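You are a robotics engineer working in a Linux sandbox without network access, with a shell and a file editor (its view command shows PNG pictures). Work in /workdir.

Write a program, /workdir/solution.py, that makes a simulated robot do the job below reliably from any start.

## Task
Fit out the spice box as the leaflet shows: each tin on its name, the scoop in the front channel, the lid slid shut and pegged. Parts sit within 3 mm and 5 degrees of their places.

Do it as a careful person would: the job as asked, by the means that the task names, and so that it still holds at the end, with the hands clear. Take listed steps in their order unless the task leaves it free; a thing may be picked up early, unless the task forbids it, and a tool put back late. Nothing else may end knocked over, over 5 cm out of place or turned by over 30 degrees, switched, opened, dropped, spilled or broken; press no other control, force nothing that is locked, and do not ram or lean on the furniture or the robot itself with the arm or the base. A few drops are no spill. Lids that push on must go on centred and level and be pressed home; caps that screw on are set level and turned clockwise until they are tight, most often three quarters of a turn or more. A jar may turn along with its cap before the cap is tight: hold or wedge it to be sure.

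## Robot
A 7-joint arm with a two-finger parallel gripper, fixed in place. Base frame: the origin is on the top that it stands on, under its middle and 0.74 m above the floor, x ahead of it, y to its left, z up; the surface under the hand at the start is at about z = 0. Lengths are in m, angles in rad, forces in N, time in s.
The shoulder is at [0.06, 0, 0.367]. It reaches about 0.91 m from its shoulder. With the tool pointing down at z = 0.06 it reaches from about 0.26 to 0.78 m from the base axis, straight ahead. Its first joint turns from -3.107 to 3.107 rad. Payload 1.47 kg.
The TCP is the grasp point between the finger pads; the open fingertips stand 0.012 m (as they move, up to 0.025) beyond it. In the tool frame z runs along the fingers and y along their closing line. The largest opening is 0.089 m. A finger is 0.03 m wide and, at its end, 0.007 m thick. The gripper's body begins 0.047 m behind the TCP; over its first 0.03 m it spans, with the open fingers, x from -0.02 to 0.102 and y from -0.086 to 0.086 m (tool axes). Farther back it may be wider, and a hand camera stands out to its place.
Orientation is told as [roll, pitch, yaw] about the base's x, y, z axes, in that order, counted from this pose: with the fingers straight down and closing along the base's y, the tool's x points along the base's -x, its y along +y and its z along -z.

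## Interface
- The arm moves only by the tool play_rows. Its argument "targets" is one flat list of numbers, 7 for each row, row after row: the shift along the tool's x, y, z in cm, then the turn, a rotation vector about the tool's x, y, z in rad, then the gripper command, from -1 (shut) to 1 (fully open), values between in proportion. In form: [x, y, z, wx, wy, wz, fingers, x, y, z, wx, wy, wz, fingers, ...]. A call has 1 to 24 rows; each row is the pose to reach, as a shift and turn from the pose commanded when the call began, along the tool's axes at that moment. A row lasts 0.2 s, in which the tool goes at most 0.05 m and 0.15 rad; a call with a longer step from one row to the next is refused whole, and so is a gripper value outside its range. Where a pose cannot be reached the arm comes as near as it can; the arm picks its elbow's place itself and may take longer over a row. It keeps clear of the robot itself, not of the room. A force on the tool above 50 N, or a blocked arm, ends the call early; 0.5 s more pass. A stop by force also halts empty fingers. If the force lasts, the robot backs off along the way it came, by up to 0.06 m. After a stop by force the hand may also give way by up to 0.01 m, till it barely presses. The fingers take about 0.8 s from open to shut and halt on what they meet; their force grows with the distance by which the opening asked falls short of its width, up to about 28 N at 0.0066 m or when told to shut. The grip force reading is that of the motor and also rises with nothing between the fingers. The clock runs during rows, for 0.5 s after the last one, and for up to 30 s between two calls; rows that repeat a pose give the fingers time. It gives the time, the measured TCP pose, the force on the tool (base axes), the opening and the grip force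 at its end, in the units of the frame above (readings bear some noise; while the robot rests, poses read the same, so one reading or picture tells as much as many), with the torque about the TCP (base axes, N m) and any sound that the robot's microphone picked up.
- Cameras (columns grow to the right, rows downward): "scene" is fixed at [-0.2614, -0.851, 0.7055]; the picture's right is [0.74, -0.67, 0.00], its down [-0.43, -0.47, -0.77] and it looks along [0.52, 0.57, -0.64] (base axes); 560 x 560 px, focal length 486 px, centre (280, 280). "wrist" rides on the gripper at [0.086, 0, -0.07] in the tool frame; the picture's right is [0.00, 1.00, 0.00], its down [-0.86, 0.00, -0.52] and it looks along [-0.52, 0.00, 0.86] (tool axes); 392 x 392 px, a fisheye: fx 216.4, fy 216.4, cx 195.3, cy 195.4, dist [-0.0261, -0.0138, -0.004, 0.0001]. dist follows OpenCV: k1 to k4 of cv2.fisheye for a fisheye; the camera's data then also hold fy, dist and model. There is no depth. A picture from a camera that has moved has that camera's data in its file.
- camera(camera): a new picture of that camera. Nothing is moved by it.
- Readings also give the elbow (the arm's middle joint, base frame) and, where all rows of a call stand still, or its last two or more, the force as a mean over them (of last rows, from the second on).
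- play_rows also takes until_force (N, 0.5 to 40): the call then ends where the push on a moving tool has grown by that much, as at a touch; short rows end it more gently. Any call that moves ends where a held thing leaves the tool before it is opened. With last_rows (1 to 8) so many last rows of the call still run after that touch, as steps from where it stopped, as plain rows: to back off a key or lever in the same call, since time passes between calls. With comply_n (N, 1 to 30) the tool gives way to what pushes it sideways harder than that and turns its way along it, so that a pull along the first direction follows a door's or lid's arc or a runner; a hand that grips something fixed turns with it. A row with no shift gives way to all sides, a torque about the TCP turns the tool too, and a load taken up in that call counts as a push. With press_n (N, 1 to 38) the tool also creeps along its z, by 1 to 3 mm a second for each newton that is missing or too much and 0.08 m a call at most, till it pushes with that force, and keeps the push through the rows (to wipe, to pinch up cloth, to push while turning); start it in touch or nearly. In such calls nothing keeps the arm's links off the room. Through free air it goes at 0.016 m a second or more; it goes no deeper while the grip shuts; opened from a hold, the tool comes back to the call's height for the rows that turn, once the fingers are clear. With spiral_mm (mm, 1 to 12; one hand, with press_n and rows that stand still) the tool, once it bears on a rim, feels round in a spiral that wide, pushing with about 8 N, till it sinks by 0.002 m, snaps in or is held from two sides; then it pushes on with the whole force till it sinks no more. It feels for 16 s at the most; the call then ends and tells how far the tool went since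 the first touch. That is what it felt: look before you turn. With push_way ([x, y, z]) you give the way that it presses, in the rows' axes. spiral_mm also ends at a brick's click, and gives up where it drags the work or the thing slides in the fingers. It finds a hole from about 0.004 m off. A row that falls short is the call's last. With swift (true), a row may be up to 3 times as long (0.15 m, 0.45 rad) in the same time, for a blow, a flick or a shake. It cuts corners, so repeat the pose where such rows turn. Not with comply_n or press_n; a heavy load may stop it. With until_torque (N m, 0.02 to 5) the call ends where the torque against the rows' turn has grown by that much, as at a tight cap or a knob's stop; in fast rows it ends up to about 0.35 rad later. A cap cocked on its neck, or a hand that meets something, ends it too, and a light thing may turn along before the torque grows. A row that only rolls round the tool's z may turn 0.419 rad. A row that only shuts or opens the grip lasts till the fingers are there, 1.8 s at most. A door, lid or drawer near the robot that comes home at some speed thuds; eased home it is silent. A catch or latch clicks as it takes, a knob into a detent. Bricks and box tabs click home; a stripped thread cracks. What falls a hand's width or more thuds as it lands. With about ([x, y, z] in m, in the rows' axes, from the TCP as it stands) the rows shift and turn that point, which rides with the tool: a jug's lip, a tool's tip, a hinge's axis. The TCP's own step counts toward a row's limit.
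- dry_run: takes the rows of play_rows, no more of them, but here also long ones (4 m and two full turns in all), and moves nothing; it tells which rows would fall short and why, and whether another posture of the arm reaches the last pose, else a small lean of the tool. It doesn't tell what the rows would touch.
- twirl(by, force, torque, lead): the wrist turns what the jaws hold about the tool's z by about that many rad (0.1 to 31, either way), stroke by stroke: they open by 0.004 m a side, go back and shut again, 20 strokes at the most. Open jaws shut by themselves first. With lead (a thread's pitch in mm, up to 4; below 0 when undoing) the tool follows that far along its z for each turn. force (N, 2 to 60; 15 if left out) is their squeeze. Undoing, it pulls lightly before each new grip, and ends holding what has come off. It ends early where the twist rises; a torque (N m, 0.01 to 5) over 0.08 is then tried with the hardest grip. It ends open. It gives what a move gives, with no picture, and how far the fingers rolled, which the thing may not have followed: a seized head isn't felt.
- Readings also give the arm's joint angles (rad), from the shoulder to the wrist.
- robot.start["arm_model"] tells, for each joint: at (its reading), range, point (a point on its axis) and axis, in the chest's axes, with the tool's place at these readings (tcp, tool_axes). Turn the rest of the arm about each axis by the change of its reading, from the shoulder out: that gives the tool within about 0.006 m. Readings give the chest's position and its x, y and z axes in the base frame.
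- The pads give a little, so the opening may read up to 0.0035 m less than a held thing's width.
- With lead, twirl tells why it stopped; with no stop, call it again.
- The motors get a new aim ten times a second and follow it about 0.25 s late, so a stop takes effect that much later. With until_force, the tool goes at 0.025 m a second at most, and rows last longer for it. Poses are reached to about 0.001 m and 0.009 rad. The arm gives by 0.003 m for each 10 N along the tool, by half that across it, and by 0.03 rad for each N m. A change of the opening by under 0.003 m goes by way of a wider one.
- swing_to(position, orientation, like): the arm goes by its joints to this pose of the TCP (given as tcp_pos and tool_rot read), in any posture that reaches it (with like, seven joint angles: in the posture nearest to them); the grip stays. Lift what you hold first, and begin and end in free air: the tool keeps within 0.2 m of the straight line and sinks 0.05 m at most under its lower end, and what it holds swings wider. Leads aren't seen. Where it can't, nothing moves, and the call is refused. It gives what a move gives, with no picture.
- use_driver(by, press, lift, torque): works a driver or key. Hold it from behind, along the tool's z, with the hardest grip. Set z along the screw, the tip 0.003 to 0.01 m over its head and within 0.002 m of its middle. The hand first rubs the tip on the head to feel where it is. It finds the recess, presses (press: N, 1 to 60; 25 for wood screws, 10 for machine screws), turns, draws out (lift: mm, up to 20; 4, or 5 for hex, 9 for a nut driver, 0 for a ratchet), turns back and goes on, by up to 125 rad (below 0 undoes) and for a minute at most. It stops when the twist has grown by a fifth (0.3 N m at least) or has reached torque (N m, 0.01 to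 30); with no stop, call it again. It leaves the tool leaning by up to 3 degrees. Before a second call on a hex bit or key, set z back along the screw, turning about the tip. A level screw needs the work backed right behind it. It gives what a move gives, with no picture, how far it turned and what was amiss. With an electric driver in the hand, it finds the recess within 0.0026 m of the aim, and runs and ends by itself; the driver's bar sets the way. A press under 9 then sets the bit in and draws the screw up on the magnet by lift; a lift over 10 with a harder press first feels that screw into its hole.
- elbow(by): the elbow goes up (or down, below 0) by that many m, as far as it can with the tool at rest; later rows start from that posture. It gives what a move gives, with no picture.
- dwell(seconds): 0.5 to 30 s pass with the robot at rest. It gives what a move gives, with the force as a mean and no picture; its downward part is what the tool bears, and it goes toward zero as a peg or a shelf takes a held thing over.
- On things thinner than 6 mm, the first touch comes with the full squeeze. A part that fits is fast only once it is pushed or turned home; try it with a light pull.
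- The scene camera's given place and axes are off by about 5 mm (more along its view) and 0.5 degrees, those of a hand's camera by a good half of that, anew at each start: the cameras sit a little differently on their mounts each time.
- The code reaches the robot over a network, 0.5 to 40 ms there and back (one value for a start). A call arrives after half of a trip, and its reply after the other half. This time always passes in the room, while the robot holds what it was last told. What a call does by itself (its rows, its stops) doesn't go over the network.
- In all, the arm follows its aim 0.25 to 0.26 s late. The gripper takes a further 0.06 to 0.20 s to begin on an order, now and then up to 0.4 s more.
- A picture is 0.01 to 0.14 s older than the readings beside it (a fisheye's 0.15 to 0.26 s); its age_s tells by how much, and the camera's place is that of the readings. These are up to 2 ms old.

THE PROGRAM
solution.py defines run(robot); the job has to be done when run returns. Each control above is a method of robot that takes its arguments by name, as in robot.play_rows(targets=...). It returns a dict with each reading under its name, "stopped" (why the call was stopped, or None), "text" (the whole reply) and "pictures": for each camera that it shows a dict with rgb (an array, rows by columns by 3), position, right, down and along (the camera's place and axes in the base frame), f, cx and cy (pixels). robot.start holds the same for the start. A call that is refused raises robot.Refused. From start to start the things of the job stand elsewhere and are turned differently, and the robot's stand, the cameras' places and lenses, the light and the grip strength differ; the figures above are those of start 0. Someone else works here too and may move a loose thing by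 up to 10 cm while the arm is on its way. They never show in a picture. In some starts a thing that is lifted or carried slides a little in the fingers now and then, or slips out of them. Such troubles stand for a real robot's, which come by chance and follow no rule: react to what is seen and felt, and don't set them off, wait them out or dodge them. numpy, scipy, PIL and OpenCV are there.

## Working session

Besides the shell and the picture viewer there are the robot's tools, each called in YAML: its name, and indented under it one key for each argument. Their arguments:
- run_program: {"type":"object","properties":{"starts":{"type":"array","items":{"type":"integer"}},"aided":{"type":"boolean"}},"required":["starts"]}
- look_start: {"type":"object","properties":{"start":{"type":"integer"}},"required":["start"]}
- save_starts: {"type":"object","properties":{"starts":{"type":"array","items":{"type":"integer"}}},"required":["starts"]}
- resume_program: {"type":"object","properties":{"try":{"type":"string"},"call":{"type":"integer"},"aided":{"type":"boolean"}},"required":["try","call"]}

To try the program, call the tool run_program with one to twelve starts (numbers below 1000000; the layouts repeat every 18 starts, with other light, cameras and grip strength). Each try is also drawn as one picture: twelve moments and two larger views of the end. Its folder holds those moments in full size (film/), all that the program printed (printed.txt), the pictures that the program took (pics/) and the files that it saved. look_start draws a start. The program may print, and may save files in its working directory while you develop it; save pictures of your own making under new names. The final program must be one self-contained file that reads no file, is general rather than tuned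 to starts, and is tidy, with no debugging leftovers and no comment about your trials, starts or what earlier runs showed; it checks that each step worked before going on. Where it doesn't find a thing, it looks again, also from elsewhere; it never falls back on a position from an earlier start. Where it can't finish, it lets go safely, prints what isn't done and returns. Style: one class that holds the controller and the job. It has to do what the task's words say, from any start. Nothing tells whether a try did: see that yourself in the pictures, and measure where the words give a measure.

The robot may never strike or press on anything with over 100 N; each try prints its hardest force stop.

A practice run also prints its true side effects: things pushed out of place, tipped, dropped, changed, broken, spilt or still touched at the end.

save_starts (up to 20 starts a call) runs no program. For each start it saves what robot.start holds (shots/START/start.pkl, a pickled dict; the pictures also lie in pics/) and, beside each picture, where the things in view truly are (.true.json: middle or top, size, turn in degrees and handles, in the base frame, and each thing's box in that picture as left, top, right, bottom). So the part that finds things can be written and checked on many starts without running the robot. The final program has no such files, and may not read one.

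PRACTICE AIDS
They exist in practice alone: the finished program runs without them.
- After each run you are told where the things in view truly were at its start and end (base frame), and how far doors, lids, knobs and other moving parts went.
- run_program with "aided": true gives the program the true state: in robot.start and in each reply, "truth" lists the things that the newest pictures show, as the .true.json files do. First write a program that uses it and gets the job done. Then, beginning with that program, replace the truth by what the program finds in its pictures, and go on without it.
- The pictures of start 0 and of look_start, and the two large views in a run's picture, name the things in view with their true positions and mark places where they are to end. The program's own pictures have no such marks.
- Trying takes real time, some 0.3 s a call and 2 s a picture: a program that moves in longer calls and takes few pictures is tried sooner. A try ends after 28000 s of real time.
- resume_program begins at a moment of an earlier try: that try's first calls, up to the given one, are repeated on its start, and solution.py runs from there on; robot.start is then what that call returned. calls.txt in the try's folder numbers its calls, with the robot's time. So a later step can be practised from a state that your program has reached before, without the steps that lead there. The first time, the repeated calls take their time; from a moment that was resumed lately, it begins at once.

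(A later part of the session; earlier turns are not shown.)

```bash
cd /workdir; cat src/find.py
```

```text
    # ----------------------------------------------------------------- looking

    def look(self):
        self.state = self.robot.dwell(seconds=0.6)
        return self.develop(self.robot.camera(camera='wrist')['pictures']['wrist'], self.hand, self.state['width'])

    def look_at(self, point, yaw, height, slant=10, aside=0.0):
        """A picture of a point, taken with the hand at a height and near a yaw; close to the robot the hand leans outward."""
        def stand(turn, lean):
            pivot = frame(point, bearing(point))
            T = frame((*point[:2], height), yaw + turn * DEG) @ frame((0.086 - (height + 0.07 - point[2]) * np.tan(slant * DEG), aside, 0))
            T = pivot @ mm(pitch=lean) @ inv(pivot) @ T
            wrist = (T @ mm(z=250))[:3, 3]
            shift = (wrist[:2] - AXIS) * (np.clip(radius(wrist), 0.24, 0.68) / radius(wrist) - 1)
            T[:3, 3] = (*T[:2, 3] + shift, max(height, self.ceiling + 0.02))
            while self.collides(T, self.opening, self.leaflet + [ROBOT], 0.02):
                T[2, 3] += 0.02
            return self.strain(T) + abs(turn) / 90 + lean / 15 + 25 * np.linalg.norm(shift) + 20 * T[2, 3], T

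        self.opening = self.opening if self.held else OPEN
        self.travel(min((stand(*way) for way in product(range(-180, 180, 20), (0, 12, 24))), key=first)[1])
        return self.look()

    def survey(self, out=0.33):
        """Pictures of the whole table from high up; the arm starts on them with its elbow up and its joints unwound."""
        self.fingers(OPEN)
        self.go(frame((0, 0, max(0, 0.36 - self.hand[2, 3]))) @ self.hand)
        ways = np.array([60, 20, -20, -60]) * DEG * np.copysign(1, self.hand[1, 3])
        stands = [(float(AXIS[0] + out * np.cos(way)), float(out * np.sin(way)), 0.36) for way in ways]
        for way, stand in zip(ways, stands):
            with suppress(self.robot.Refused):
                self.state = self.robot.swing_to(position=list(stand), orientation=[0, 0, float(wrap(way + np.pi))],
                                                 like=[float(way), -0.5, 0, 2.4, 0, 1.2, 0])
                break
        views = []
        for way, stand in zip(ways, stands):
            self.travel(frame(stand, way + np.pi, 0.45))
            views.append(self.look())
        return views

    def ground(self, views, paints, z):
        """For a grid of places at a height: the most and the mean that the views show of some paints."""
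        grid = np.stack(np.meshgrid(np.arange(-0.15, 0.9, 0.004), np.arange(-0.9, 0.9, 0.004), [z], indexing='ij'), -1)[:, :, 0]
        seen = np.array([self.in_sight(v, grid, self.leaflet) for v in views])
        shown = np.array([self.sample(sum(v.paint[p] for p in paints), self.project(v, grid)) for v in views]) * seen
        return grid, shown.max(0), shown.sum(0) / np.maximum(seen.sum(0), 1)

    def free_table(self, views, without=None):
        """A function that tells how far points are from anything that stands on the table."""
        grid, shown, _ = self.ground(views, ('table', 'black'), 0.003)
        free = cv2.medianBlur((shown > 0.5).astype(np.uint8), 3)
        under = (np.abs(apply(inv(self.box), grid)[..., :2]) < (0.101, 0.086)).all(2)
        free[under] = without == 'box'
        room = cv2.distanceTransform(cv2.morphologyEx(free, cv2.MORPH_CLOSE, np.ones((3, 3))), cv2.DIST_L2, 5) * 0.004

        def gap(points):
            i, j = np.moveaxis(np.round((points[..., :2] - grid[0, 0, :2]) / 0.004).astype(int), -1, 0)
            return room[np.clip(i, 0, room.shape[0] - 1), np.clip(j, 0, room.shape[1] - 1)]
        return gap

    def contents(self):
        """What may hide an edge in or near the box."""
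        things = [(model, self.box @ T) for model, T in self.fitted]
        return things + ([(SHAPES[self.held], self.hand @ self.carried)] if self.held else [])

    def find_box(self, views, calibrate=False):
        model = SHAPES['box' if self.fitted else 'empty box']
        for _, guess in self.scan(model, np.eye(4), views, (0.36, 0), 0.6, 0.004, self.leaflet, most=2):
            if not self.leaflet:
                self.leaflet = [(SHAPES['leaflet'], T) for mark, T in
                                self.scan(SHAPES['leaflet'], np.eye(4), views, guess[:2, 3], 0.55, 0.008, most=1) if mark > 0.12]
            middle = guess[:3, 3] + (0, 0, 0.04)
            stands = ((60, 0.2, 12), (130, 0.16, 25), (180, 0.24, 8), (230, 0.16, 12), (300, 0.2, 25)) if calibrate else ((180, 0.24, 8),)
            close = [self.look_at(middle, bearing(middle) + turn * DEG, z, slant) for turn, z, slant in stands]
            T = self.facing(self.scan(model, np.eye(4), close[-1:], middle, 0.12, 0.003, most=1)[0][1])
            close = [v for v in close if self.support(model, T, [v])[1] > 0.3]
            if len(close) < (4 if calibrate else 1):
                continue
            self.box, mount = T, self.mount
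            T = self.fit(model, T, close, (5, 5, 0, 0, 0, 3), self.contents(), reaches=(6, 4, 3, 2, 1.5, 1.5), calibrate=calibrate)
            if self.support(model, T, close, self.contents())[0] > 0.7:
                self.box = T
                return close
            self.mount = mount
        raise Trouble('the box was not found')

    def facing(self, T):
        """A pose found for the box, turned to face the way that the box did before."""
        return T if self.box is None else min(T, T @ mm(yaw=180), key=lambda pose: turn_of(inv(self.box) @ pose))

    def track_box(self, view):
        """Bring the box's pose up to date from a picture; False if it does not show the box near where it was."""
        model, before = SHAPES['box'], self.box
        for reach in (0, 0.03, 0.13):
            if reach:
                found = self.scan(model, np.eye(4), [view], before[:2, 3], reach, 0.0025, self.contents()[len(self.fitted):], most=1)
                self.box = self.facing(found[0][1])
            self.box = self.fit(model, self.box, [view], (3, 3, 0, 0, 0, 2), self.contents(), reaches=(4, 3, 2, 1.5))
            if self.support(model, self.box, [view], self.contents())[0] > 0.6:
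                return True
        self.box = before
        return False

    def see_box(self, view):
        """Track the box, from higher up if need be; False if the hand had to move for it."""
        if self.track_box(view):
            return True
        for height in (0.22, 0.3):
            if self.track_box(self.look_at(self.box[:3, 3], angles(self.hand)[0], height, 5)):
                return False
        if self.held:
            raise Trouble('the box is no longer in sight')
        self.find_box(self.survey())
        return False

    def take_stock(self, views):
        """Find the boards in a survey and take nearer pictures of each."""
        grid, _, shown = self.ground(views, ('board',), 0.01)
        shown[(np.abs(apply(inv(self.box), grid)[..., :2]) < (0.11, 0.095)).all(2)] = 0
        mask = cv2.morphologyEx((shown > 0.45).astype(np.uint8), cv2.MORPH_OPEN, np.ones((2, 2)))
        outlines = cv2.findContours(cv2.morphologyEx(mask, cv2.MORPH_CLOSE, np.ones((7, 7))), cv2.RETR_EXTERNAL, cv2.CHAIN_APPROX_SIMPLE)[0]
        rectangles = [cv2.minAreaRect(c) for c in sorted(outlines, key=cv2.contourArea)[::-1][:2] if cv2.contourArea(c) > 500]
        self.boards = [(slab(2 * height + 2, 2 * width + 2, 9), frame((*grid[0, 0, :2] + 0.004 * np.array([row, col]), 0), -turn * DEG))
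                       for (col, row), (width, height), turn in rectangles]
        self.overview, self.emptied, self.parked = list(views), [], []
        for middle in sorted((T[:3, 3] for _, T in self.boards), key=lambda p: np.linalg.norm(p - self.hand[:3, 3])):
            self.overview += [self.look_at(middle, bearing(middle) + turn * DEG, 0.26, 12) for turn in (125, 235)]

    def known(self):
        """All that stands in a known place and may hide a loose part."""
        return self.leaflet + [(SHAPES['box'], self.box)] + self.contents()

    def levels(self, name, point, reach):
        """The heights in mm of the flat tops that a part may rest on within reach of a point."""
        boxed = (np.abs(apply(inv(self.box), point)[:2]) < np.array([0.095, 0.08]) + reach).all()
        off = min([(np.abs(apply(inv(T), point)[:2]) - board.blocks[0, 1, :2]).max() for board, T in self.boards] or [0])
        return (([16, 10] if name == 'scoop' else [10]) * int(boxed or off < reach + 0.06) + [0] * int(off > -reach - 0.02)
                + {'scoop': [38], 'lid': [58.1, 69], 'peg': [63.1]}.get(name, []) * int(boxed))

    def mark(self, name, T, views):
        """How well the pictures bear a part's pose out; 0 for a pose inside the table, the box or a part that is fitted already."""
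        model, inner = SHAPES[name], apply(inv(self.box) @ T, SHAPES[name].middle)
        if (apply(T, model.hull)[:, 2].min() < -0.003 or within(apply(T, model.spots[0][0]), self.known(), 0.0005).mean() > 0.25
                or (name == 'peg' and (np.abs(inner[:2]) < (0.093, 0.078)).all() and inner[2] < 0.06)):
            return 0.0
        return np.prod(self.support(model, T, views, self.known()))

    def refine(self, name, T, views):
        """The mark and the best fit near a rough pose; the part keeps its height and its lean."""
        model, upright = SHAPES[name], tilt_of(T) < 0.6
        pivot = frame(apply(T, model.middle), angles(T)[0] if upright else 0)
        play = (3, 3, 0, 0, 0, 3 * bool(model.period or tilt_of(T) % np.pi > 0.01))
        starts = [mm(x, yaw=yaw) for x in (0, -3, 3) for yaw in (0, -2, 2)] if 'divider' in name else [np.eye(4)]
        if name == 'lid':
            T = self.hole_last(self.fit(model, T, views, play, self.known(), pivot), views)
        fits = [self.fit(model, pivot @ start @ inv(pivot) @ T, views, play, self.known(), pivot, (4, 3, 2, 1.5)) for start in starts]
        return max(((self.mark(name, T, views), T) for T in fits), key=first)

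    def spot(self, name, views, point, reach, rests):
        """The best mark and pose of a part that lies in one of some ways within reach of a point; the right way up is the likeliest."""
        cell = 0.002 if reach > 0.04 else 0.0013
        rough = [guess for rest in rests for guess in self.scan(SHAPES[name], rest, views, point, reach, cell, self.known(), most=2)]
        found = [self.refine(name, T, views) for _, T in sorted(rough, key=first, reverse=True)[:6]]
        mark, T = max(found, key=lambda fit: fit[0] * (1 - 0.18 * (name != 'peg' and tilt_of(fit[1]) > 1)))
        self.note('spot', name, round(mark, 2), T)
        return mark, T

    def inspect(self, name, views, point):
        """The mark and the pose of a part that may lie or lean in any way near a point; the first picture is from above."""
        model, kind, eye = SHAPES[name], KINDS[name], self.eye(views[0])
        resting = self.spot(name, views, point, 0.045, [laid(name, *way, z) for way in RESTS[kind] for z in self.levels(name, point, 0.03)])
        boxed = (np.abs(apply(inv(self.box), point)[:2]) < (0.14, 0.125)).all()
        if resting[0] > (0.5 if name == 'scoop' and not boxed else 0.65):
            return resting
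        loose = np.array([1, 1, 1, kind != 'scoop', 1, 1])
        guesses = [guess for way in RESTS[kind] + LEANS[kind] for z in [7] + [35, 62] * int(boxed)
                   for guess in self.scan(model, laid(name, *way, z), views[:1], point, 0.045, (1.3 if name == 'peg' else 2.4) * MM, self.known(), most=1)]

        def fitted(T, play, reaches):
            T = self.fit(model, T, views, play * loose, self.known(), frame(apply(T, model.middle), angles(T)[0]), reaches)
            return self.mark(name, T, views), T

        fits = [resting]
        for _, T in sorted(guesses, key=first, reverse=True)[:12]:
            ray = eye - apply(T, model.middle)
            fits += [fitted(frame(ray / ray[2] * rise * MM) @ T, (5, 5, 5, 10, 10, 5), (7, 5, 3, 2)) for rise in (-14, -7, 0, 7, 14, 24)]
        for size in (12, 6, 3):
            best = max(fits, key=first)[1]
            middle = frame(apply(best, model.middle), angles(best)[0])
            starts = [middle @ twist(sign * size * np.repeat([0.5 * MM, DEG], 3) * np.eye(6)[k]) @ inv(middle) @ best
                      for k in np.flatnonzero(loose) for sign in (-1, 1)]
            starts += [best @ mm(z=2 * model.middle[2] / MM, roll=180)] * (kind in ('divider', 'scoop'))
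            fits += [fitted(T, (3, 3, 3, 6, 6, 3), (4, 3, 2, 1.5)) for T in starts]
        mark, best = max(fits, key=first)
        if not model.period:
            best = frame(best[:3, 3], np.arctan2(best[1, 2], best[0, 2]), tilt_of(best))
        mark, best = max(resting, (mark * (0.7 if name == 'scoop' and not boxed else 0.9), self.hole_last(best, views) if name == 'lid' else best), key=first)
        self.note('inspect', name, round(mark, 2), best)
        return mark, best

    def guesses(self, name, views, centres, reach, ways, others, most, emptied=()):
        """Rough poses of a part in wide pictures, the likeliest first, each in a place of its own."""
        model, out = SHAPES[name], []
        found = [guess for centre in centres for way in ways for z in {10} | {58.1, 63.1} & set(self.levels(name, centre, reach))
                 for guess in self.scan(model, laid(name, *way, z), views, centre, reach, 0.003 if reach < 0.5 else 0.004, others)]
        seen = list(emptied) + [apply(pose, model.middle) for other, pose in self.contents() if other is model]
        for mark, T in sorted(found, key=first, reverse=True):
            middle = apply(T, model.middle)
            if len(out) < most and all(np.linalg.norm((middle - p)[:2]) > 0.025 for p in seen):
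                self.note('guess', name, round(mark, 2), T)
                seen.append(middle)
                out.append(T)
        return out

    def leads(self, name):
        """Places to look for a part, and whether it may have fallen there: where it was last, then all over the table."""
        ways = RESTS[KINDS[name]]
        if self.last_seen is not None:
            point, self.last_seen = self.last_seen, None
            wide = self.look_at(point, angles(self.hand)[0], 0.24, 5)
            self.track_box(wide)
            yield from ((T, True) for T in self.guesses(name, [wide], [point], 0.17, ways, self.known(), 2) + [frame(point)])
        else:
            middles, others = [T[:3, 3] for _, T in self.boards], self.leaflet + [(SOLID_BOX, self.box)]
            yield from ((T, False) for T in self.guesses(name, self.overview, middles, 0.3, ways[:1 + (name == 'peg')], others, 2, self.emptied))
        for out in (0.33, 0.4):
            views = self.survey(out)
            self.find_box(views)
            self.take_stock(views)
            yield from ((T, True) for T in self.guesses(name, self.overview, [np.array([0.25, 0, 0])], 0.66, ways, self.known(), 4))

    def find(self, name):
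        """A loose part's pose and the close pictures that show it."""
        model, ways = SHAPES[name], RESTS[KINDS[name]][:1 + (name == 'peg')]
        for guess, fallen in self.leads(name):
            point, rise = apply(guess, model.middle), 0.04 * (name == 'lid')
            if not fallen:
                yaw = angles(guess)[0] if model.period else angles(self.box)[0]
                yaw = min(yaw, yaw + np.pi, key=lambda a: self.strain(frame(point, a)))
                views = [self.look_at(point, yaw, 0.15 + rise, 10, {'divider': 0.04, 'scoop': 0.05}.get(KINDS[name], 0))]
                for reach in (0.025, 0.13):
                    mark, T = self.spot(name, views, point, reach, [laid(name, *way, z) for way in ways for z in self.levels(name, point, 0)])
                    if mark > 0.45:
                        return T, views
                point = apply(T, model.middle) if mark > 0.25 else point
            rise += max(0, point[2] - 0.04)
            views = [self.look_at(point, bearing(point) + turn * DEG, z + rise, slant) for turn, z, slant in ((180, 0.17, 3), (130, 0.14, 27), (230, 0.14, 27))]
            mark, T = self.inspect(name, views, point)
            if mark > 0.36:
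                return self.notches_right(name, T, views) if name in DIVIDERS else T, views
        raise Trouble(f'the {name} was not found')
```

```bash
cd /workdir; sed -n 1,330p src/job.py
```

```text
    # ---------------------------------------------------------------- handling

    @staticmethod
    def grasps(name, pose):
        """(cost, the hand's pose in the part's frame) for the ways to take a part that can go on to its place."""
        if name == 'peg' and 1.3 < tilt_of(pose) < 1.85:
            level = inv(pose) @ frame(apply(pose, np.array([0, 0, 29 * MM])), np.arctan2(pose[1, 2], pose[0, 2]))
            return [(0, level @ mm(-10.6, 0, 5.1, pitch=45) @ mm(z=25))]
        if tilt_of(pose) > (0.55 if name in (*TINS, 'lid') else 0.2):
            return []
        if name == 'long divider':
            return [(0, mm(0, 0, 50, yaw)) for yaw in (0, 180)]
        if name == 'short divider':
            return [(0, mm(yaw=yaw) @ mm(22, 0, 50)) for yaw in (0, 180)]
        if name == 'scoop':
            return [(0.3 * (yaw == 0), mm(-25, 0, 28.5, yaw)) for yaw in (0, 180)]
        if name == 'lid':
            return [(abs(yaw) / 30 + back / 60 + abs(lean) / 12, mm(z=20, yaw=yaw + back, pitch=lean) @ mm(z=16 + abs(lean) / 8))
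                    for yaw in range(-30, 31, 15) for back in (0, 180) for lean in (0, -15, 15)]
        if name == 'peg':
            return [(0, mm(z=48, yaw=yaw)) for yaw in range(0, 360, 20)]
        return [(abs(lean) / 10, mm(z=40, yaw=yaw, pitch=lean) @ mm(z=19.5 + abs(lean) / 4)) for yaw in (0, 90, 180, 270) for lean in (0, -12)]

    @staticmethod
    def seats(name, place, grasp):
        """(cost, pose in the box's frame) in which a part may be let go."""
        if name == 'scoop':
            return [(0, place @ mm(55, 1.5, 0) @ mm(pitch=14) @ mm(-55))]
        if name == 'peg' and tilt_of(grasp) > 0.3:
            return [(abs(yaw) / 20, place @ frame(yaw=yaw * DEG - np.arctan2(grasp[1, 2], grasp[0, 2]))) for yaw in (0, -20, 20, -40, 40, -70, 70)]
        if name == 'peg':
            return [(abs(yaw) / 200, place @ frame(yaw=yaw * DEG - angles(grasp)[0])) for yaw in range(-180, 180, 45)]
        if name in TINS:
            return [(3 * (yaw != 0), place @ mm(yaw=yaw)) for yaw in (0, 90, 180, 270)]
        return [(0, place @ mm(yaw=yaw)) for yaw in (0, 180)[:1 + ('divider' in name)]]

    def awkward(self, T):
        """The cost of taking a part with the hand at a pose; it is high near poses that have failed."""
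        tips = T @ mm(z=-20)
        return self.strain(T) + sum(3 for B in self.blocked if np.linalg.norm((B @ mm(z=-20) - tips)[:3, 3]) < 0.012
                                    and tilt_of(inv(B) @ T) < 0.35 and abs(B[:3, 1] @ T[:3, 1]) > 0.9)

    def open_way(self, T, wide, near):
        """Whether the open hand can come down its axis to a pose."""
        return not (self.collides(T, wide, self.leaflet, 0.005) or self.collides(T, wide, [ROBOT], 0.01)
                    or any(self.collides(T @ mm(z=z), wide, near, 0.001) for z in (0, 10, 25, 45)))

    def options(self, name, pose, place, near):
        """(cost, grasp, seat), the best first, for each way to take a part and fit it that looks clear."""
        out, (usual, width, _) = [], JAWS[name]
        for cost, T in self.grasps(name, pose):
            wide = next((wide for wide in (usual, width + 0.006) if self.open_way(pose @ T, wide, near)), None)
            for extra, seat in self.seats(name, place, T) if wide else ():
                ends = [self.box @ seat @ T] + [self.box @ frame((RUN_UP, 0, 0)) @ seat @ T] * (name == 'lid')
                out.append((cost + extra + (wide < usual) + self.awkward(pose @ T) + sum(map(self.strain, ends))
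                            + 0.05 * turn_of(inv(self.hand) @ pose @ T), grip(T, width, wide), seat))
        return sorted((option for option in out if option[0] < 10), key=first)

    @staticmethod
    def landing_costs(grasp, costs, poses):
        """The cost of each landing for a part held so: endless where the hand would lean too far or meet the table."""
        lean = np.arccos(np.clip(poses[:, 2, :3] @ grasp.held[:3, 2], -1, 1)) / DEG
        points = apply(grasp.held, np.vstack([hand_points(grasp.width), hand_points(grasp.wide)]))
        lowest = (points @ poses[:, 2, :3].T).min(0) + poses[:, 2, 3]
        return np.where((lean < 76) & (lowest > 0.2 * MM), costs + (lean / 50) ** 2, np.inf)

    def regrasps(self, name, pose, near):
        """Ways to take a part that only serve to lay it down better, the best first."""
        model, ways, found = SHAPES[name], landings(name), []
        pads = [(0, 0, 11), (0.3, 0, 7), (0.6, 0, 4), (0.9, 0, 2.6), (0.6, 8, 7), (0.6, -8, 7), (1.2, 12, 3), (1.2, -12, 3)]
        for (cost, pinch, width, twists), turn in product(pinches(name), range(0, 360, 10)):
            for roll in twists:
                hand, squared = pinch @ mm(roll=roll) @ mm(pitch=turn), pinch @ mm(pitch=turn)
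                lean, across = tilt_of(pose @ hand) / DEG, width * (np.cos(roll * DEG) + 0.85 * abs(np.sin(roll * DEG)))
                for flip, (loose, aside, depth), spare in product((0, 180), pads, (0.012, 0.0065)) if lean < 58 else ():
                    pad = mm(yaw=flip) @ mm(aside, 0, finger_reach(width) - depth)
                    grasp = grip(hand @ pad, width, round(across + spare, 4), squared @ pad)
                    if apply(pose @ grasp.T, hand_points(grasp.wide))[:, 2].min() > 0:
                        found.append((cost + loose + 0.6 * (spare < 0.01) + abs(roll) / 25 + (lean / 50) ** 2
                                      + self.awkward(pose @ grasp.T) + self.landing_costs(grasp, *ways).min(), grasp))
        itself = [(model, np.eye(4))]
        for cost, grasp in sorted(found, key=first):
            part = apply(inv(grasp.T), model.hull)
            if (cost < 22 and part[np.abs(part[:, 0] + 0.035) < 0.07, 2].max() < 0.038
                    and not self.collides(grasp.held, grasp.width, itself, -0.001)
                    and not any(self.collides(grasp.T @ mm(z=z), grasp.wide, itself, 0.001) for z in (0, 8, 20))
                    and self.open_way(pose @ grasp.T, grasp.wide, near)):
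                self.note('regrasp', round(cost, 1), grasp.T, grasp.width, grasp.wide)
                yield grasp

    def neighbours(self, name, pose, views):
        """What stands so near a part that the fingers have to mind it; other loose parts count once it has strayed."""
        near = [TABLE, (SHAPES['box'], self.box)] + self.boards + self.contents()
        point = apply(pose, SHAPES[name].middle)
        loose = {other for other, _ in STEPS[len(self.fitted) + 1:]} if len(views) > 1 else set()
        for other in sorted(loose | ({'block'} if loose or name == 'peg' else set())):
            model, hiding = SHAPES[other], self.known() + [(SHAPES[name], pose)]
            for _, T in self.scan(model, mm(z=16 if other == 'scoop' else 10), views, point, 0.07 + model.hull[:, 0].max(), 0.002, hiding, most=1):
                T = self.fit(model, T, views, (2, 2, 0, 0, 0, 3 * bool(model.period)), hiding)
                if np.prod(self.support(model, T, views, hiding)) > 0.4 and np.linalg.norm((apply(T, model.middle) - point)[:2]) > 0.012:
                    self.note('near', other, T)
                    near.append((model, T))
        return near

    def can_take(self, pose, grasp):
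        goal = pose @ grasp.T
        return self.reachable([goal @ mm(z=60), goal @ mm(z=22), goal, frame((0, 0, 0.012)) @ goal], grasp.wide)

    def lettering(self, pose, view):
        """A tin's pose turned so that its name reads from -y, as the labels in the box do."""
        ticks = np.arange(-24, 24.1, 0.5)
        top = self.sample(view.rgb, self.project(view, apply(pose, MM * lattice(ticks, ticks, [30]).reshape(97, 97, 3))), cv2.INTER_CUBIC).mean(2)
        fine = np.abs(top - cv2.GaussianBlur(top, (0, 0), 2.5))
        band = lattice(np.arange(-12, 12.1), np.arange(-16.5, -11.4), [0])
        yaw = max(range(0, 360, 2), key=lambda a: np.sqrt(self.sample(fine, 2 * apply(mm(yaw=a), band)[:, 1::-1] + 48)).mean())
        return pose @ mm(yaw=yaw)

    def look_again(self, name, pose, views):
        """A part's pose with one more picture, taken from right above it."""
        middle = apply(pose, SHAPES[name].middle)
        rests = [frame((-middle[0], -middle[1], 0)) @ pose]
        if len(views) == 1:
            rests += [laid(name, 90 * (tilt_of(pose) > 1), 0, z) for z in self.levels(name, middle, 0)]
        mark, now = self.spot(name, views + [self.look()], middle, 0.008, rests)
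        if mark < 0.33:
            raise Trouble(f'the {name} is no longer where it was seen')
        spins = (0, 180) if SHAPES[name].period else range(360)
        return min((now @ mm(yaw=spin) for spin in spins), key=lambda T: turn_of(inv(pose) @ T))

    def take(self, name, pose, grasp, views=None):
        """Grip a part; with the pictures that showed it, look once more first."""
        self.opening = grasp.wide
        self.travel(pose @ grasp.T @ mm(z=60))
        pose = self.look_again(name, pose, views) if views else pose
        goal, middle = pose @ grasp.T, apply(pose, SHAPES[name].middle)
        self.last_seen = middle * (1, 1, 0)
        self.blocked.append(goal)
        self.settle(goal @ mm(z=22))
        # Fingertips that go down almost to the top on which the part lies feel for that top, then rise by their arc.
        low = apply(goal, hand_points(grasp.width))[:, 2].min() < apply(pose, SHAPES[name].hull)[:, 2].min() + 0.002
        arc = (finger_reach(grasp.width) - finger_reach(grasp.wide)) * MM
        met = self.touch(goal @ frame((0, 0, -(arc + 0.002) * low)), 3, 0.002)
        if met and (inv(goal) @ self.hand)[2, 3] > 0.003:
            raise Trouble(f'the fingers met something on their way to the {name}')
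        if met:
            self.move(frame((0, 0, arc + 0.0006)) @ self.hand, rest=1)
        elif np.abs((inv(goal) @ self.hand)[:2, 3]).max() > 0.6 * MM:
            self.settle(goal)
        self.fingers(0)
        self.note('grip', name, self.state['width'], inv(goal) @ self.hand, met)
        if not grasp.width - 0.002 < self.state['width'] < grasp.width + 0.005:
            raise Trouble(f'the fingers did not close on the {name}')
        # The pads centre and square the part, so only the hand's miss along their faces counts.
        miss = inv(goal) @ self.hand
        self.gripped = self.carried = inv(grasp.held @ frame(miss[:3, 3] * (1, 0, 1), pitch=angles(miss)[1]))
        self.held, self.grasp, self.last_seen, self.blocked, self.ceiling = name, grasp, None, [], 0.0
        self.emptied.append(middle)
        self.parked = [p for p in self.parked if np.linalg.norm((p - middle)[:2]) > 0.06]

    def lift(self):
        """Raise the part just taken, and bring it out from under the robot's plate."""
        self.move(frame((0, 0, 0.012)) @ self.hand, step=0.006)
        up = frame((0, 0, 0.028)) @ self.hand
        self.move(up if tilt_of(up) < 0.1 or plate_gap(up[None, :3, 3]) > 0.09 else self.hand @ mm(z=28), step=0.015)
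        out = frame((*0.01 * (self.hand[:2, 3] - AXIS) / radius(self.hand[:3, 3]), 0))
        clear = self.hand
        while plate_gap(apply(clear, self.load())) < 0.012 or (self.held == 'lid' and radius(clear[:3, 3]) < 0.21):
            clear = out @ clear
        self.move(clear, step=0.015)

    def check_hold(self, view):
        """Measure how a tin, the lid or the peg sits in the fingers now; it may have slid down or swung between the pads."""
        model, pivot = SHAPES[self.held], frame((view.hand @ mm(z=-18))[:3, 3], angles(view.hand)[0])
        play = {'peg': (0.3, 0.3, 2, 0.5, 0.7, 0), 'lid': (0.7, 0.7, 2, 2, 3, 2)}.get(self.held, (0.4, 0.4, 2, 0.7, 2, 0))

        def fitted(start):
            T = self.fit(model, pivot @ start @ inv(pivot) @ view.hand @ self.gripped, [view], play, pivot=pivot)
            return self.support(model, T, [view])[0], inv(view.hand) @ T

        mark, self.carried = fitted(np.eye(4))
        swings = (0,) if self.held == 'peg' else (0, -4, 4, -9, 9)
        slid = max((fitted(mm(z=z, pitch=pitch)) for z in (0, -3, -6, -9) for pitch in swings), key=first)
        self.note('hold', self.held, round(mark, 2), mm(z=18) @ self.carried @ inv(self.gripped) @ mm(z=-18),
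                  round(slid[0], 2), mm(z=18) @ slid[1] @ inv(self.gripped) @ mm(z=-18))
        if slid[0] > mark + 0.12:
            self.gripped = self.carried = slid[1]

    def hand_for(self, pose):
        """The hand's pose that puts the held part at a pose in the box's frame."""
        return self.box @ pose @ inv(self.carried)

    def held_pose(self):
        """The held part's pose in the box's frame."""
        return inv(self.box) @ self.hand @ self.carried

    def line_up(self, pose):
        """Bring the held part to a pose in the box's frame, measuring both the box and the hold there."""
        for _ in range(4):
            self.travel(self.hand_for(pose))
            view = self.look()
            if self.held in (*TINS, 'lid', 'peg'):
                self.check_hold(view)
            if self.see_box(view) and np.linalg.norm((self.hand_for(pose) - self.hand)[:3, 3]) < 0.008:
                return
        raise Trouble('the box keeps moving')

    def depth_left(self, seat):
        return self.held_pose()[2, 3] - seat[2, 3]

    def let_go(self, opening=None):
        name = self.part_with()
        self.fingers(opening or JAWS[name][2])
        self.move(self.hand @ mm(z=20), step=0.008)
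        self.move(self.hand @ mm(z=25) if opening else frame((0, 0, 0.05)) @ self.hand)

    def clearings(self, name, rest):
        """(cost, pose) for a part let go in some way on free table; a divider on end is to lean on a wall of the box."""
        model, gap = SHAPES[name], self.free_table(self.overview)
        if 'divider' in name and abs(rest[2, 0]) > 0.9:
            along = rest[:3, 0] / rest[2, 0]
            rim = apply(rest, model.middle) + along * (0.069 - apply(rest, model.middle)[2])
            stand = frame(yaw=-np.arctan2(along[1], along[0])) @ frame(-rim * (1, 1, 0)) @ rest
            poses = [self.box @ mm(yaw=yaw) @ mm(-7 - (80.5 if yaw % 180 else 95.5), y) @ stand for yaw in range(0, 360, 90) for y in (-45, 0, 45)]
            return [(2 * (gap(apply(T, model.middle) - T[:3, 0] * T[2, 0] * 0.1) < 0.004), T) for T in poses]
        size = np.linalg.norm((model.hull - model.middle)[:, :2], axis=1).max()
        spots = lattice(np.arange(0, 0.7, 0.02), np.arange(-0.6, 0.6, 0.02), [0])
        room = np.min([gap(spots)] + [np.linalg.norm((spots - p)[:, :2], axis=1) - 0.05 for p in self.parked], axis=0)
        costs = 60 * np.maximum(0, size + 0.05 - room) + 1.5 * np.linalg.norm(spots - self.hand[:3, 3], axis=1)
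        costs[(radius(spots) < 0.27) | (radius(spots) > 0.55) | (plate_gap(spots[:, None]) < size + 0.04)] = np.inf
        out = []
        for _ in range(5):
            spot = spots[costs.argmin()]
            out += [(costs.min(), frame(spot, yaw * DEG) @ rest) for yaw in range(0, 360, 20)]
            costs[np.linalg.norm(spots - spot, axis=1) < 0.08] = np.inf
        return out

    def parking(self, name, place):
        """A pose on the table for the held part, in reach of the hand as it holds it now and as it will take it next."""
        costs, rests = landings(name)
        costs, near = self.landing_costs(self.grasp, costs, rests), [(SOLID_BOX, self.box)]
        tall = near + [(slab(*model.blocks[0, 1, :2] / MM, 58), T) for model, T in self.boards]

        def cost(T):
            goal = T @ inv(self.carried)
            yaw, pitch, roll = angles(goal)
            mirrored = frame(goal[:3, 3], yaw, -pitch, -roll)
            if self.grasps(name, T):
                ahead = min([option[0] for option in self.options(name, T, place, near)] + [10])
            else:
                ahead = self.strain(mirrored) + 3 * self.collides(mirrored, self.grasp.wide, self.leaflet, 0.01)
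            return (self.strain(goal) + ahead + 3 * self.collides(goal, self.grasp.wide, tall, 0.005)
                    + 30 * (not self.open_way(goal, self.grasp.wide, near) or self.collides(goal, self.grasp.wide, self.leaflet, 0.02, self.load())))

        for k in np.argsort(costs)[:min(6, np.isfinite(costs).sum())]:
            for mark, T in sorted(((extra + cost(T), T) for extra, T in self.clearings(name, rests[k])), key=first)[:8]:
                goal = T @ inv(self.carried)
                if mark < 25 and self.reachable([frame((0, 0, 0.04)) @ goal, goal, goal @ mm(z=45)], self.opening):
                    self.note('park', round(costs[k], 1), round(mark, 1), T, goal)
                    return T
        raise Trouble(f'found no place to lay the {name} down')

    def set_aside(self, name, place):
        """Put the held part down in the best way that its grasp allows; returns its pose."""
        for _ in range(3):
            pose = self.parking(name, place)
            goal = pose @ inv(self.carried)
            self.travel(frame((0, 0, max(0.03, self.clear_height(goal) - goal[2, 3]))) @ goal)
            self.touch(frame((0, 0, -0.012)) @ goal, 1.5, 0.003)
            if self.hand[2, 3] - goal[2, 3] < 0.016:
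                break
            self.parked.append(apply(pose, SHAPES[name].middle))
        else:
            raise Trouble(f'something is in the way wherever the {name} is to be laid down')
        if 'divider' in name and tilt_of(pose) < 0.1:
            self.touch(frame((0, 0, -0.006)) @ self.hand, 4, 0.002)
        pose = self.hand @ self.carried
        self.let_go(self.grasp.width + 0.012)
        top = apply(pose, SHAPES[name].hull)[:, 2].max()
        self.ceiling = top + 0.02 if top > 0.09 else 0.0
        return pose

    def drag_clear(self, name, pose, near):
        """Hook the shut fingers behind a part that cannot be gripped where it lies, and draw it away from the robot's plate or the box."""
        model, half = SHAPES[name], np.array([0.095, 0.08, 1])
        heights = apply(pose, model.hull)[:, 2]
        point = np.r_[apply(pose, model.middle)[:2], max(heights.max() - 0.009, heights.min() + 0.001)]
        away = min(point - np.r_[np.clip(point, *0.8 * np.array(PLATE))[:2], point[2]],
                   point - apply(self.box, np.clip(apply(inv(self.box), point), -half, half)), key=np.linalg.norm)
        start = frame(point, np.arctan2(away[1], away[0]))
        for lean in (0, 15, 30, 36, 42) if np.linalg.norm(away) > 0.002 else ():
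            hooks = [start @ mm(-back, pitch=lean) @ mm(-15, 0, finger_reach(0), 180) for back in range(4, 60, 2)]
            hook = next((mm(*-2 * start[:3, 0]) @ T for T in hooks if self.open_way(T, 0.0, near + [(model, pose)])), None)
            if hook is not None and self.reachable([mm(z=7) @ hook @ mm(z=50), mm(z=7) @ hook, hook], 0.0):
                break
        else:
            raise Trouble(f'found no way to take the {name}')
        self.opening, self.last_seen = 0.0, (point + 0.04 * start[:3, 0]) * (1, 1, 0)
        self.travel(mm(z=7) @ hook @ mm(z=50))
        self.settle(mm(z=7) @ hook @ mm(z=15))
        if self.touch(mm(z=7) @ hook, 2, 0.002) or self.touch(hook, 2, 0.002):
            self.move(mm(z=1) @ self.hand)
        self.note('hook', hook, self.hand)
        self.touch(mm(*55 * start[:3, 0]) @ self.hand, 8)
        self.move(mm(*-4 * start[:3, 0]) @ self.hand @ mm(z=40), step=0.012)

    def fetch(self, name, place):
        """Find a part and take it in a way that suits its place, turning it over first if need be; returns its seat."""
        pose, views = self.find(name)
        for _ in range(6):
            near = self.neighbours(name, pose, views)
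            pose = self.lettering(pose, views[0]) if name in TINS and tilt_of(pose) < 0.55 else pose
            for cost, grasp, seat in self.options(name, pose, place, near)[:8]:
                if self.can_take(pose, grasp):
                    self.note('take', name, round(cost, 1), pose @ grasp.T)
                    self.take(name, pose, grasp, views)
                    if not self.in_groove():
                        self.lift()
                    return seat
            grasp = next((g for g in islice(self.regrasps(name, pose, near), 60) if self.can_take(pose, g)), None)
            if grasp:
                self.take(name, pose, grasp)
                self.lift()
                pose = self.set_aside(name, place)
            else:
                self.drag_clear(name, pose, near)
            pose, views = (pose, []) if self.ceiling else self.find(name)
        raise Trouble(f'the {name} could not be turned the right way up')

    # ------------------------------------------------------------- the fitting
```

```bash
cd /workdir; sed -n 331,640p src/job.py; cat dev/devrun.py
```

```text
    def feel_down(self, seat, depth, step):
        """Lower the held part to within a depth of its seat; where it catches, try a few steps to each side."""
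        ring_out = [(0, 1), (0, -1), (1, 0), (-1, 0), (1, 1), (-1, -1), (-1, 1), (1, -1), (0, 2), (0, -2), (2, 0), (-2, 0)]
        aim, lowest = seat, 1.0
        while True:
            self.touch(self.hand_for(frame((0, 0, depth - 0.004 if depth > 0.02 else -0.005)) @ aim), 1.2, 0.002)
            left = self.depth_left(seat)
            self.note('down', self.held, inv(seat) @ self.held_pose())
            if left < depth:
                return aim
            if left < lowest - 0.002:
                lowest, centre, nudges = left, aim, list(ring_out)
            if not nudges:
                raise Trouble(f'the {self.held} does not go in')
            aim = mm(*step * seat[:2, :2] @ nudges.pop(0)) @ centre
            self.move(frame((0, 0, 0.0025)) @ self.hand)
            self.settle(self.hand_for(frame((0, 0, left + 0.0025)) @ aim))

    def gauge(self, name, seat):
        """Feel how a divider sits in the fingers, against the low wall and the high wall that it goes between."""
        way, reach, low, gap = {'long divider': ((-1, 0, 0), 82.3, 58, 0.75), 'short divider': ((0, 1, 0), 54, 54, 0.55)}[name]
        way = np.array(way, float)

        def at(shift, z):
            return self.hand_for(mm(*way * shift + (0, 0, z - 10)) @ seat)

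        def correct(change):
            self.carried = inv(self.hand) @ self.box @ change @ self.held_pose()

        def drop(shift, z):
            """How much lower than thought the divider hangs where it comes down on a wall's top."""
            self.move(at(shift, 10 + self.depth_left(seat) / MM), step=0.01)
            if not self.touch(at(shift, z - 15), 1.0, 0.002):
                raise Trouble(f"the {name} did not meet the box's wall")
            return 10 + self.depth_left(seat) / MM - z

        for _ in range(3):
            back = drop(-10, low)
            if abs(back) < 1.2:
                break
            self.move(frame((0, 0, 0.03)) @ self.hand, step=0.01)
            front = drop(7, 69)
            middle = frame(self.held_pose()[:3, 3])
            correct(mm(z=-(front + back) / 2) @ middle @ twist(np.r_[0, 0, 0, np.cross((0, 0, 1), way) * (front - back) / (2 * reach - 8)]) @ inv(middle))
            self.note('gauge', round(back, 1), round(front, 1))
            self.move(at(7, 82), step=0.01)
        self.move(at(-10, low + 3))
        if not self.touch(at(8, low + 3), 0.7, 0.001):
            raise Trouble(f"the {name} did not meet the box's wall")
        shift = gap - (self.held_pose() - seat)[:3, 3] @ way / MM
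        self.note('wall', round(back, 1), round(shift, 1))
        correct(mm(*way * shift))
        self.settle(at(0, low + 3))

    def slot_in(self, name, seat):
        """Put a divider down between its ribs."""
        for aside in (0, 0.8, -0.8):
            self.line_up(mm(z=85) @ seat)
            self.gauge(name, seat @ mm(y=aside))
            aim = self.feel_down(seat @ mm(y=aside), 0.0455 if name == 'long divider' else 0.042, 0.7)
            for force in (3, 6, 10):
                self.touch(self.hand_for(mm(z=-3) @ aim), force)
                self.note('home', inv(seat) @ self.held_pose())
                if self.depth_left(seat) < 0.002:
                    return self.let_go()
            self.move(frame((0, 0, 0.085 - self.depth_left(seat))) @ self.hand, step=0.008)
        raise Trouble(f'the {name} does not go down')

    def set_down(self, aim):
        """Shift a part that stands near its seat right over it, and let it go."""
        self.move(mm(z=1.2) @ self.hand)
        self.settle(self.hand_for(frame((0, 0, self.depth_left(aim))) @ aim), 0.3 * MM)
        self.touch(mm(z=-3) @ self.hand, 1.2, 0.001)
        self.let_go()

    def lower_in(self, name, seat):
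        """Lower a tin or the scoop into the box until it stands."""
        self.line_up(mm(z=75 if name in TINS else 48) @ seat)
        self.settle(self.hand_for(mm(z=54 if name in TINS else 26) @ seat), 0.6 * MM)
        aim = self.feel_down(seat, 0.008, 1.5 if name in TINS else 0.8)
        if np.abs((self.held_pose() - aim)[:2, 3]).max() > 0.6 * MM:
            self.set_down(aim)
        else:
            self.let_go()

    def in_groove(self):
        """Whether the hand holds the lid with its nose in the box."""
        x, y, z = self.held_pose()[:3, 3]
        return self.held == 'lid' and -0.005 < x < RUN_UP - 0.005 and abs(y) < 0.008 and 0.05 < z < 0.066

    def start_lid(self, seat):
        """Bring the lid in between the side walls with its nose dipped, let the low wall lift it level, and push it into the groove."""
        def at(out, up):
            return frame((out, 0, up * MM)) @ seat

        for up in (4.5, 7, 2.5, 4.5):
            self.move(frame((0, 0, max(0, 0.015 - self.depth_left(seat)))) @ self.hand, step=0.008)
            self.line_up(at(RUN_UP, 16))
            knob, nose = apply(self.carried, MM * np.array([(0, 0, 20), (-90, 0, 0)]))
            dip = frame(knob, pitch=np.copysign(3.5 * DEG, nose[0])) @ frame(-knob)
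            self.settle(self.hand_for(at(RUN_UP, up + 5.5)) @ dip)
            self.touch(self.hand_for(at(0.172, up + 5.5)) @ dip, 8, 0.002)
            self.note('porch', inv(seat) @ self.held_pose(), self.state['ft_force'])
            if self.held_pose()[0, 3] - seat[0, 3] < 0.178:
                self.move(self.hand_for(at(0.172, 0)) @ dip, step=0.002)
                self.gripped = self.carried = inv(dip) @ self.carried
                self.touch(self.hand_for(at(0.135, 0.3)), 8, 0.002)
                view = self.look()
                self.track_box(view)
                level = self.carried
                self.check_hold(view)
                self.note('entered', inv(seat) @ self.held_pose(), self.state['ft_force'])
                if self.held_pose()[0, 3] - seat[0, 3] < 0.15 and tilt_of(self.held_pose()) < 4 * DEG:
                    self.carried = level
                    return
            self.touch(self.box @ frame((RUN_UP + 0.002 - self.held_pose()[0, 3], 0, 0)) @ inv(self.box) @ self.hand, 14, 0.004)
        raise Trouble('the lid does not enter its groove')

    def slide_lid(self, seat):
        """Slide the lid home, following the box if that gives way."""
        if not self.in_groove():
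            self.start_lid(seat)
        for _ in range(6):
            out = self.held_pose()[0, 3] - seat[0, 3]
            goal = max(out - 0.062, -0.003) if out < 0.03 else max(out - 0.062, 0.015)
            step = frame((seat[0, 3] + goal - self.held_pose()[0, 3], -self.held_pose()[1, 3], 0))
            self.touch(self.box @ step @ inv(self.box) @ self.hand, 12, 0.004)
            self.track_box(self.look())
            self.note('slide', inv(seat) @ self.held_pose(), self.box, self.state['ft_force'])
            if goal < 0 and self.held_pose()[0, 3] - seat[0, 3] < 0.002:
                break
        self.let_go()

    def push_peg(self, seat):
        """Feel the peg's height on the lid, then put it through the lid into the box's hole."""
        self.line_up(mm(-10, 0, 48) @ seat)
        if not self.touch(self.hand_for(mm(-10, 0, 10) @ seat), 1.0, 0.002):
            raise Trouble('the peg did not meet the lid')
        self.carried = inv(self.hand) @ frame((0, 0, 0.018 - self.depth_left(seat))) @ self.hand @ self.carried
        self.move(self.hand_for(mm(-10, 0, 21) @ seat))
        self.settle(self.hand_for(mm(z=21) @ seat), 0.3 * MM)
        aim = self.feel_down(seat, 0.015, 1.2)
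        for force in (3, 8, 15):
            self.touch(self.hand_for(mm(z=-2) @ aim), force, 0.002)
            self.note('peg', inv(seat) @ self.held_pose(), self.state['ft_force'])
            if self.depth_left(seat) < 0.002:
                break
        if self.depth_left(seat) > 0.008:
            raise Trouble('the peg does not go in')
        self.let_go()

    def press(self, point, force, shift=(0, 0, 0)):
        """Press the shut fingertips on a point of the box's frame and drag them by a shift; returns how much higher than the point they bore."""
        stands = [self.box @ frame(point, yaw) @ mm(z=finger_reach(0)) for yaw in (0, np.pi)]
        goal = min(stands, key=lambda T: self.strain(T) + 0.1 * turn_of(inv(self.hand) @ T))
        self.opening = 0.0
        self.travel(goal @ mm(z=45))
        self.settle(goal @ mm(z=12))
        self.touch(goal @ mm(z=-3), force, 0.002)
        high = (self.hand - goal)[2, 3]
        self.note('press', round(high / MM, 1), np.round(np.array(shift) / MM, 1), self.state['ft_force'])
        if np.any(shift) and high < 0.004:
            end = frame(self.box[:3, :3] @ shift) @ self.hand
            self.play([self.hand] * 4 + self.route([end], step=0.0015)[:18] + [end] * 2, press_n=force)
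        self.move(self.hand @ mm(z=50), step=0.012)
        return high

    def seated(self, name, place):
        """Look at a part's place; how far the part lies from it in the box's frame, or None if it is not there."""
        model = SHAPES[name]
        self.fitted.append((model, place))
        try:
            for _ in range(2):
                view = self.look_at(apply(self.box @ place, model.middle), angles(self.hand)[0], 0.19 if name in ('lid', 'long divider') else 0.15, 8)
                if self.see_box(view):
                    break
        finally:
            self.fitted.pop()
        others = [(SHAPES['box'], self.box)] + self.contents()
        starts = [self.box @ mm(x) @ place for x in {'scoop': (0, -5, 5, -10, 10, -16, 16), 'lid': (0, 4, 8)}.get(name, (0,))]
        fits = [self.fit(model, T, [view], (2, 2, 0.5, 0, 0, 2 * bool(model.period)), others, reaches=(4, 3, 2, 1.5)) for T in starts]
        (edges, paints), T = max(((self.support(model, T, [view], others), T) for T in fits), key=lambda f: f[0][0])
        self.note('seated', name, round(edges, 2), round(paints, 2), inv(self.box @ place) @ T)
        return (inv(self.box) @ T - place)[:3, 3] * (1, 1, 0) if edges > 0.45 and (paints > 0.25 or 'divider' in name) else None

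    def make_good(self, name, place, seat):
        """Check that a part is in its place, and bring it there if it is a little off."""
        if name == 'peg':
            if abs(self.press(apply(place, np.array([0, 0, 36 * MM])), 8)) > 0.0035:
                raise Trouble('the peg is not home')
            return
        for tries_left in (2, 1, 0):
            off = self.seated(name, place)
            if off is None:
                raise Trouble(f'the {name} is not in its place')
            if 'divider' in name or np.linalg.norm(off) < (0.0018 if tries_left else 0.0028):
                return
            if tries_left and name == 'scoop':
                self.press(apply(place, MM * np.array([-25, 1, 12])) + (off[0], 1.5 * max(0, off[1]), 0), 4, -1.5 * off)
            elif tries_left:
                self.take(name, self.box @ frame(off) @ seat, self.grasp)
                (self.slide_lid if name == 'lid' else self.set_down)(seat)
        raise Trouble(f'the {name} does not stay in its place')

    def make_room(self):
        """If the robot's plate or column is in the way of the lid's run-up, slide the box round until it is not."""
        rim = MM * np.array([p for p in lattice(np.linspace(-96, 96, 13), np.linspace(-81, 81, 11), [0]) if abs(p[0]) > 95 or abs(p[1]) > 80])

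        def room(T):
            start = T @ frame((RUN_UP + 0.002, 0, 0))
            return min(plate_gap(apply(start, rim * (0.98, 0.93, 1))), radius(start[:3, 3]) - 0.18)

        for _ in range(3):
            if room(self.box) > 0.006:
                return
            middle, yaw = self.box[:3, 3], angles(self.box)[0]
            gap = self.free_table([self.look_at(middle, bearing(middle) + turn * DEG, 0.3, 5) for turn in (90, 180, 270)] + self.overview, 'box')
            shifts = lattice(np.arange(-0.12, 0.121, 0.01), np.arange(-0.12, 0.121, 0.01), np.arange(-120, 121, 6) * DEG)
            for dx, dy, turn in sorted(shifts, key=lambda s: np.hypot(s[0], s[1]) + 0.1 * abs(s[2])):
                way = [frame(middle + np.array([dx, dy, 0]) * min(1, 2 * s), yaw + turn * s * s) for s in np.linspace(1, 0.125, 8)][::-1]
                if room(way[-1]) > 0.022 and all(gap(apply(T, rim)).min() > 0.006 and plate_gap(apply(T, rim)) > 0.004 for T in way):
                    break
            else:
                raise Trouble('there is no room to slide the lid in')
            grips = [mm(-3.5, y, 78, turn) for y in (-76, 76) for turn in (0, 180)]
            grip = min(grips, key=lambda g: max(self.strain(T @ g) for T in [self.box] + way) + 20 * max(0, 0.09 - plate_gap((self.box @ g)[None, :3, 3])))
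            self.note('room', way[-1], grip)
            self.opening = 0.02
            self.travel(self.box @ grip @ mm(z=60))
            before = self.box
            if not self.see_box(self.look()) or np.linalg.norm((self.box - before)[:3, 3]) > 0.005:
                continue
            self.settle(self.box @ grip @ mm(z=22))
            if not self.touch(self.box @ grip, 5):
                self.fingers(0)
                for T in way:
                    self.move(T @ grip, step=0.008)
                self.box = way[-1]
                self.fingers(0.02)
            self.move(self.hand @ mm(z=50), step=0.015)
            self.see_box(self.look_at(self.box[:3, 3], angles(self.hand)[0], 0.2))
            self.note('moved', self.box)

    def fit_part(self, name, place):
        if name == 'lid':
            self.make_room()
        seat = self.fetch(name, place)
        if name == 'lid':
            self.slide_lid(seat)
        elif name == 'peg':
            self.push_peg(seat)
        elif 'divider' in name:
            self.slot_in(name, seat)
        else:
            self.lower_in(name, seat)
        self.make_good(name, place, seat)
        self.fitted.append((SHAPES[name], place))
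        self.last_seen, self.blocked = None, []

    def recover(self, place):
        """Draw the hand back and empty it."""
        if self.held and self.in_groove():
            self.touch(self.box @ frame((RUN_UP + 0.002 - self.held_pose()[0, 3], 0, 0)) @ inv(self.box) @ self.hand, 14, 0.004)
        if not self.held and self.opening == 0 and self.state['width'] > 0.002:
            self.fingers(min(self.state['width'] + 0.006, OPEN))
        if not self.held:
            self.go(self.hand @ mm(z=30), step=0.012)
        self.go(frame((0, 0, max(0.0, self.clear_height(self.hand) - self.hand[2, 3]))) @ self.hand, step=0.012)
        if self.held:
            self.set_aside(self.held, place)

    def prepare(self):
        views = self.survey()
        self.find_box(views, calibrate=True)
        self.take_stock(views)
        self.make_room()

    def persist(self, action, place=None, tries=5):
        """Do one step, starting it afresh after a mishap; True once it has worked."""
        for _ in range(tries):
            try:
                action()
                return True
            except (Trouble, self.robot.Refused) as trouble:
                print(f'Mishap: {trouble}.')
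                self.note('TROUBLE', trouble)
            for _ in range(2):
                try:
                    self.recover(place)
                    break
                except (Trouble, self.robot.Refused) as trouble:
                    print(f'Mishap: {trouble}.')
                    self.note('TROUBLE', trouble)
        return False

    def run(self):
        if self.fitted or self.persist(self.prepare):
            for name, place in STEPS[len(self.fitted):]:
                self.checkpoint()
                if not self.persist(lambda: self.fit_part(name, place), place):
                    break
        self.go(frame((0, 0, 0.08)) @ self.hand)
        left = [name for name, _ in STEPS[len(self.fitted):]]
        print('Not done: ' + ', '.join(left) + '.' if left else 'The spice box is fitted out, shut and pegged.')

import pickle, traceback, os, warnings
warnings.filterwarnings('ignore',message='Gimbal')
class Proxy:
    def __init__(s,r): s._r=r; s.n=0; s.start=r.start; s.Refused=r.Refused
    def __getattr__(s,k):
        f=getattr(s._r,k)
        def g(**a):
            s.n+=1; r=f(**a)
            if k=='dry_run': s.dry=(len(a['targets'])//7,r['text'])
            return r
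        return g
class Dev(Job):
    def __init__(s,robot):
        super().__init__(Proxy(robot)); s.log=[]; s.lines=[]; s.points={}; s.lost=0
    def fmt(s,a):
        if isinstance(a,np.ndarray) and a.shape==(4,4): return '<%.1f %.1f %.1f|%.1f %.1f %.1f>'%(*a[:3,3]*1e3,*angles(a)/DEG)
        return str(a)[:420].replace('\n',' ')
    def note(s,*a):
        s.lines.append('%4.0f c%d v%d '%(s.state['t'],s.robot.n,len(s.log)-1)+' '.join(s.fmt(x) for x in a))
        if a[0]=='TROUBLE':
            s.checkpoint(); s.lost+=1
            if s.lost>=GIVE_UP: raise KeyboardInterrupt
    def checkpoint(s):
        s.points[s.robot.n]=dict({k:getattr(s,k) for k in 'opening mount box boards emptied held gripped carried last_seen grasp ceiling'.split()},
            leaf=[T for _,T in s.leaflet],nfit=len(s.fitted),over=[v.src for v in s.overview])
        s.points[s.robot.n].update(emptied=list(s.emptied),parked=list(s.parked),blocked=list(s.blocked))
        s.note('POINT',len(s.fitted))
        if len(s.fitted)>=STOP_AT: raise KeyboardInterrupt
    def restore(s,run,call):
        P=pickle.load(open(f'/workdir/runs/{run}/points.pkl','rb'))[call]
        for k,v in P.items():
            if hasattr(s,k): setattr(s,k,v)
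        s.leaflet=[(SHAPES['leaflet'],T) for T in P['leaf']]; s.fitted=[(SHAPES[n],T) for n,T in STEPS[:P['nfit']]]
        s.overview=[s.dev(l) for l in P['over']]; s.robot.n=call
        s.emptied=[np.r_[p[:2],0] for p in s.emptied]
        if not isinstance(s.boards[0],tuple): s.boards=[(slab(125,130,9),frame(b*(1,1,0),angles(s.box)[0])) for b in s.boards]
    def dev(s,l):
        v=s.develop(l['pic'],l['hand'],l['width']); v.src=l; return v
    def play(s,poses,**o):
        try: return super().play(poses,**o)
        finally:
            st=s.state['stopped']
            if st and 'changed by as much' not in st: s.note('STOP',st,s.hand)
            for k,v in s.state.items():
                if 'sound' in k or 'heard' in k: s.note('SOUND',v)
    def reachable(s,goals,opening):
        s.robot.dry=None; ok=super().reachable(goals,opening)
        if not ok: s.note('UNREACH',goals[-2],s.robot.dry)
        return ok
    def look(s):
        s.state=s.robot.dwell(seconds=0.6); r=s.robot.camera(camera='wrist'); pic=r['pictures']['wrist']
        s.log.append(dict(pic=pic,hand=s.hand,width=s.state['width'],q=s.state['joint angles'],truth=r.get('truth'),held=s.held,carried=s.carried,gripped=s.gripped,box=s.box,mount=s.mount,nfit=len(s.fitted),t=s.state['t']))
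        if s.held and r.get('truth'):
            ts=[t for t in r['truth'] if s.held in t['name'] and (s.held!='lid' or 'peg' not in t['name'])]
            if ts:
                t=min(ts,key=lambda t:np.linalg.norm(np.array(t['centre'])-s.hand[:3,3])); E=s.hand@s.gripped
                c=apply(E,np.array([0,0,t['size'][2]/2]))
                s.note('truth',np.round(s.hand[:3,:3].T@(np.array(t['centre'])-c)*1e3,1),'tilt',t['tilt'],'exp %.0f'%(tilt_of(E)/DEG),'w %.1f'%(s.state['width']*1e3))
        return s.dev(s.log[-1])
GIVE_UP=5; STOP_AT=99; RESUME=None
def run(robot):
    J=Dev(robot)
    try:
        if RESUME:
            J.restore(*RESUME)
            if J.held or J.last_seen is not None or J.hand[2,3]<0.11: J.recover(STEPS[len(J.fitted)][1])
        J.run()
    except KeyboardInterrupt: pass
    except Exception as e:
        J.lines.append(traceback.format_exc()); print('EXC',repr(e)[:200])
    print('fitted',len(J.fitted))
    open('notes.txt','w').write('\n'.join(J.lines)+'\n'); pickle.dump(J.log,open('log.pkl','wb')); pickle.dump(J.points,open('points.pkl','wb'))
```

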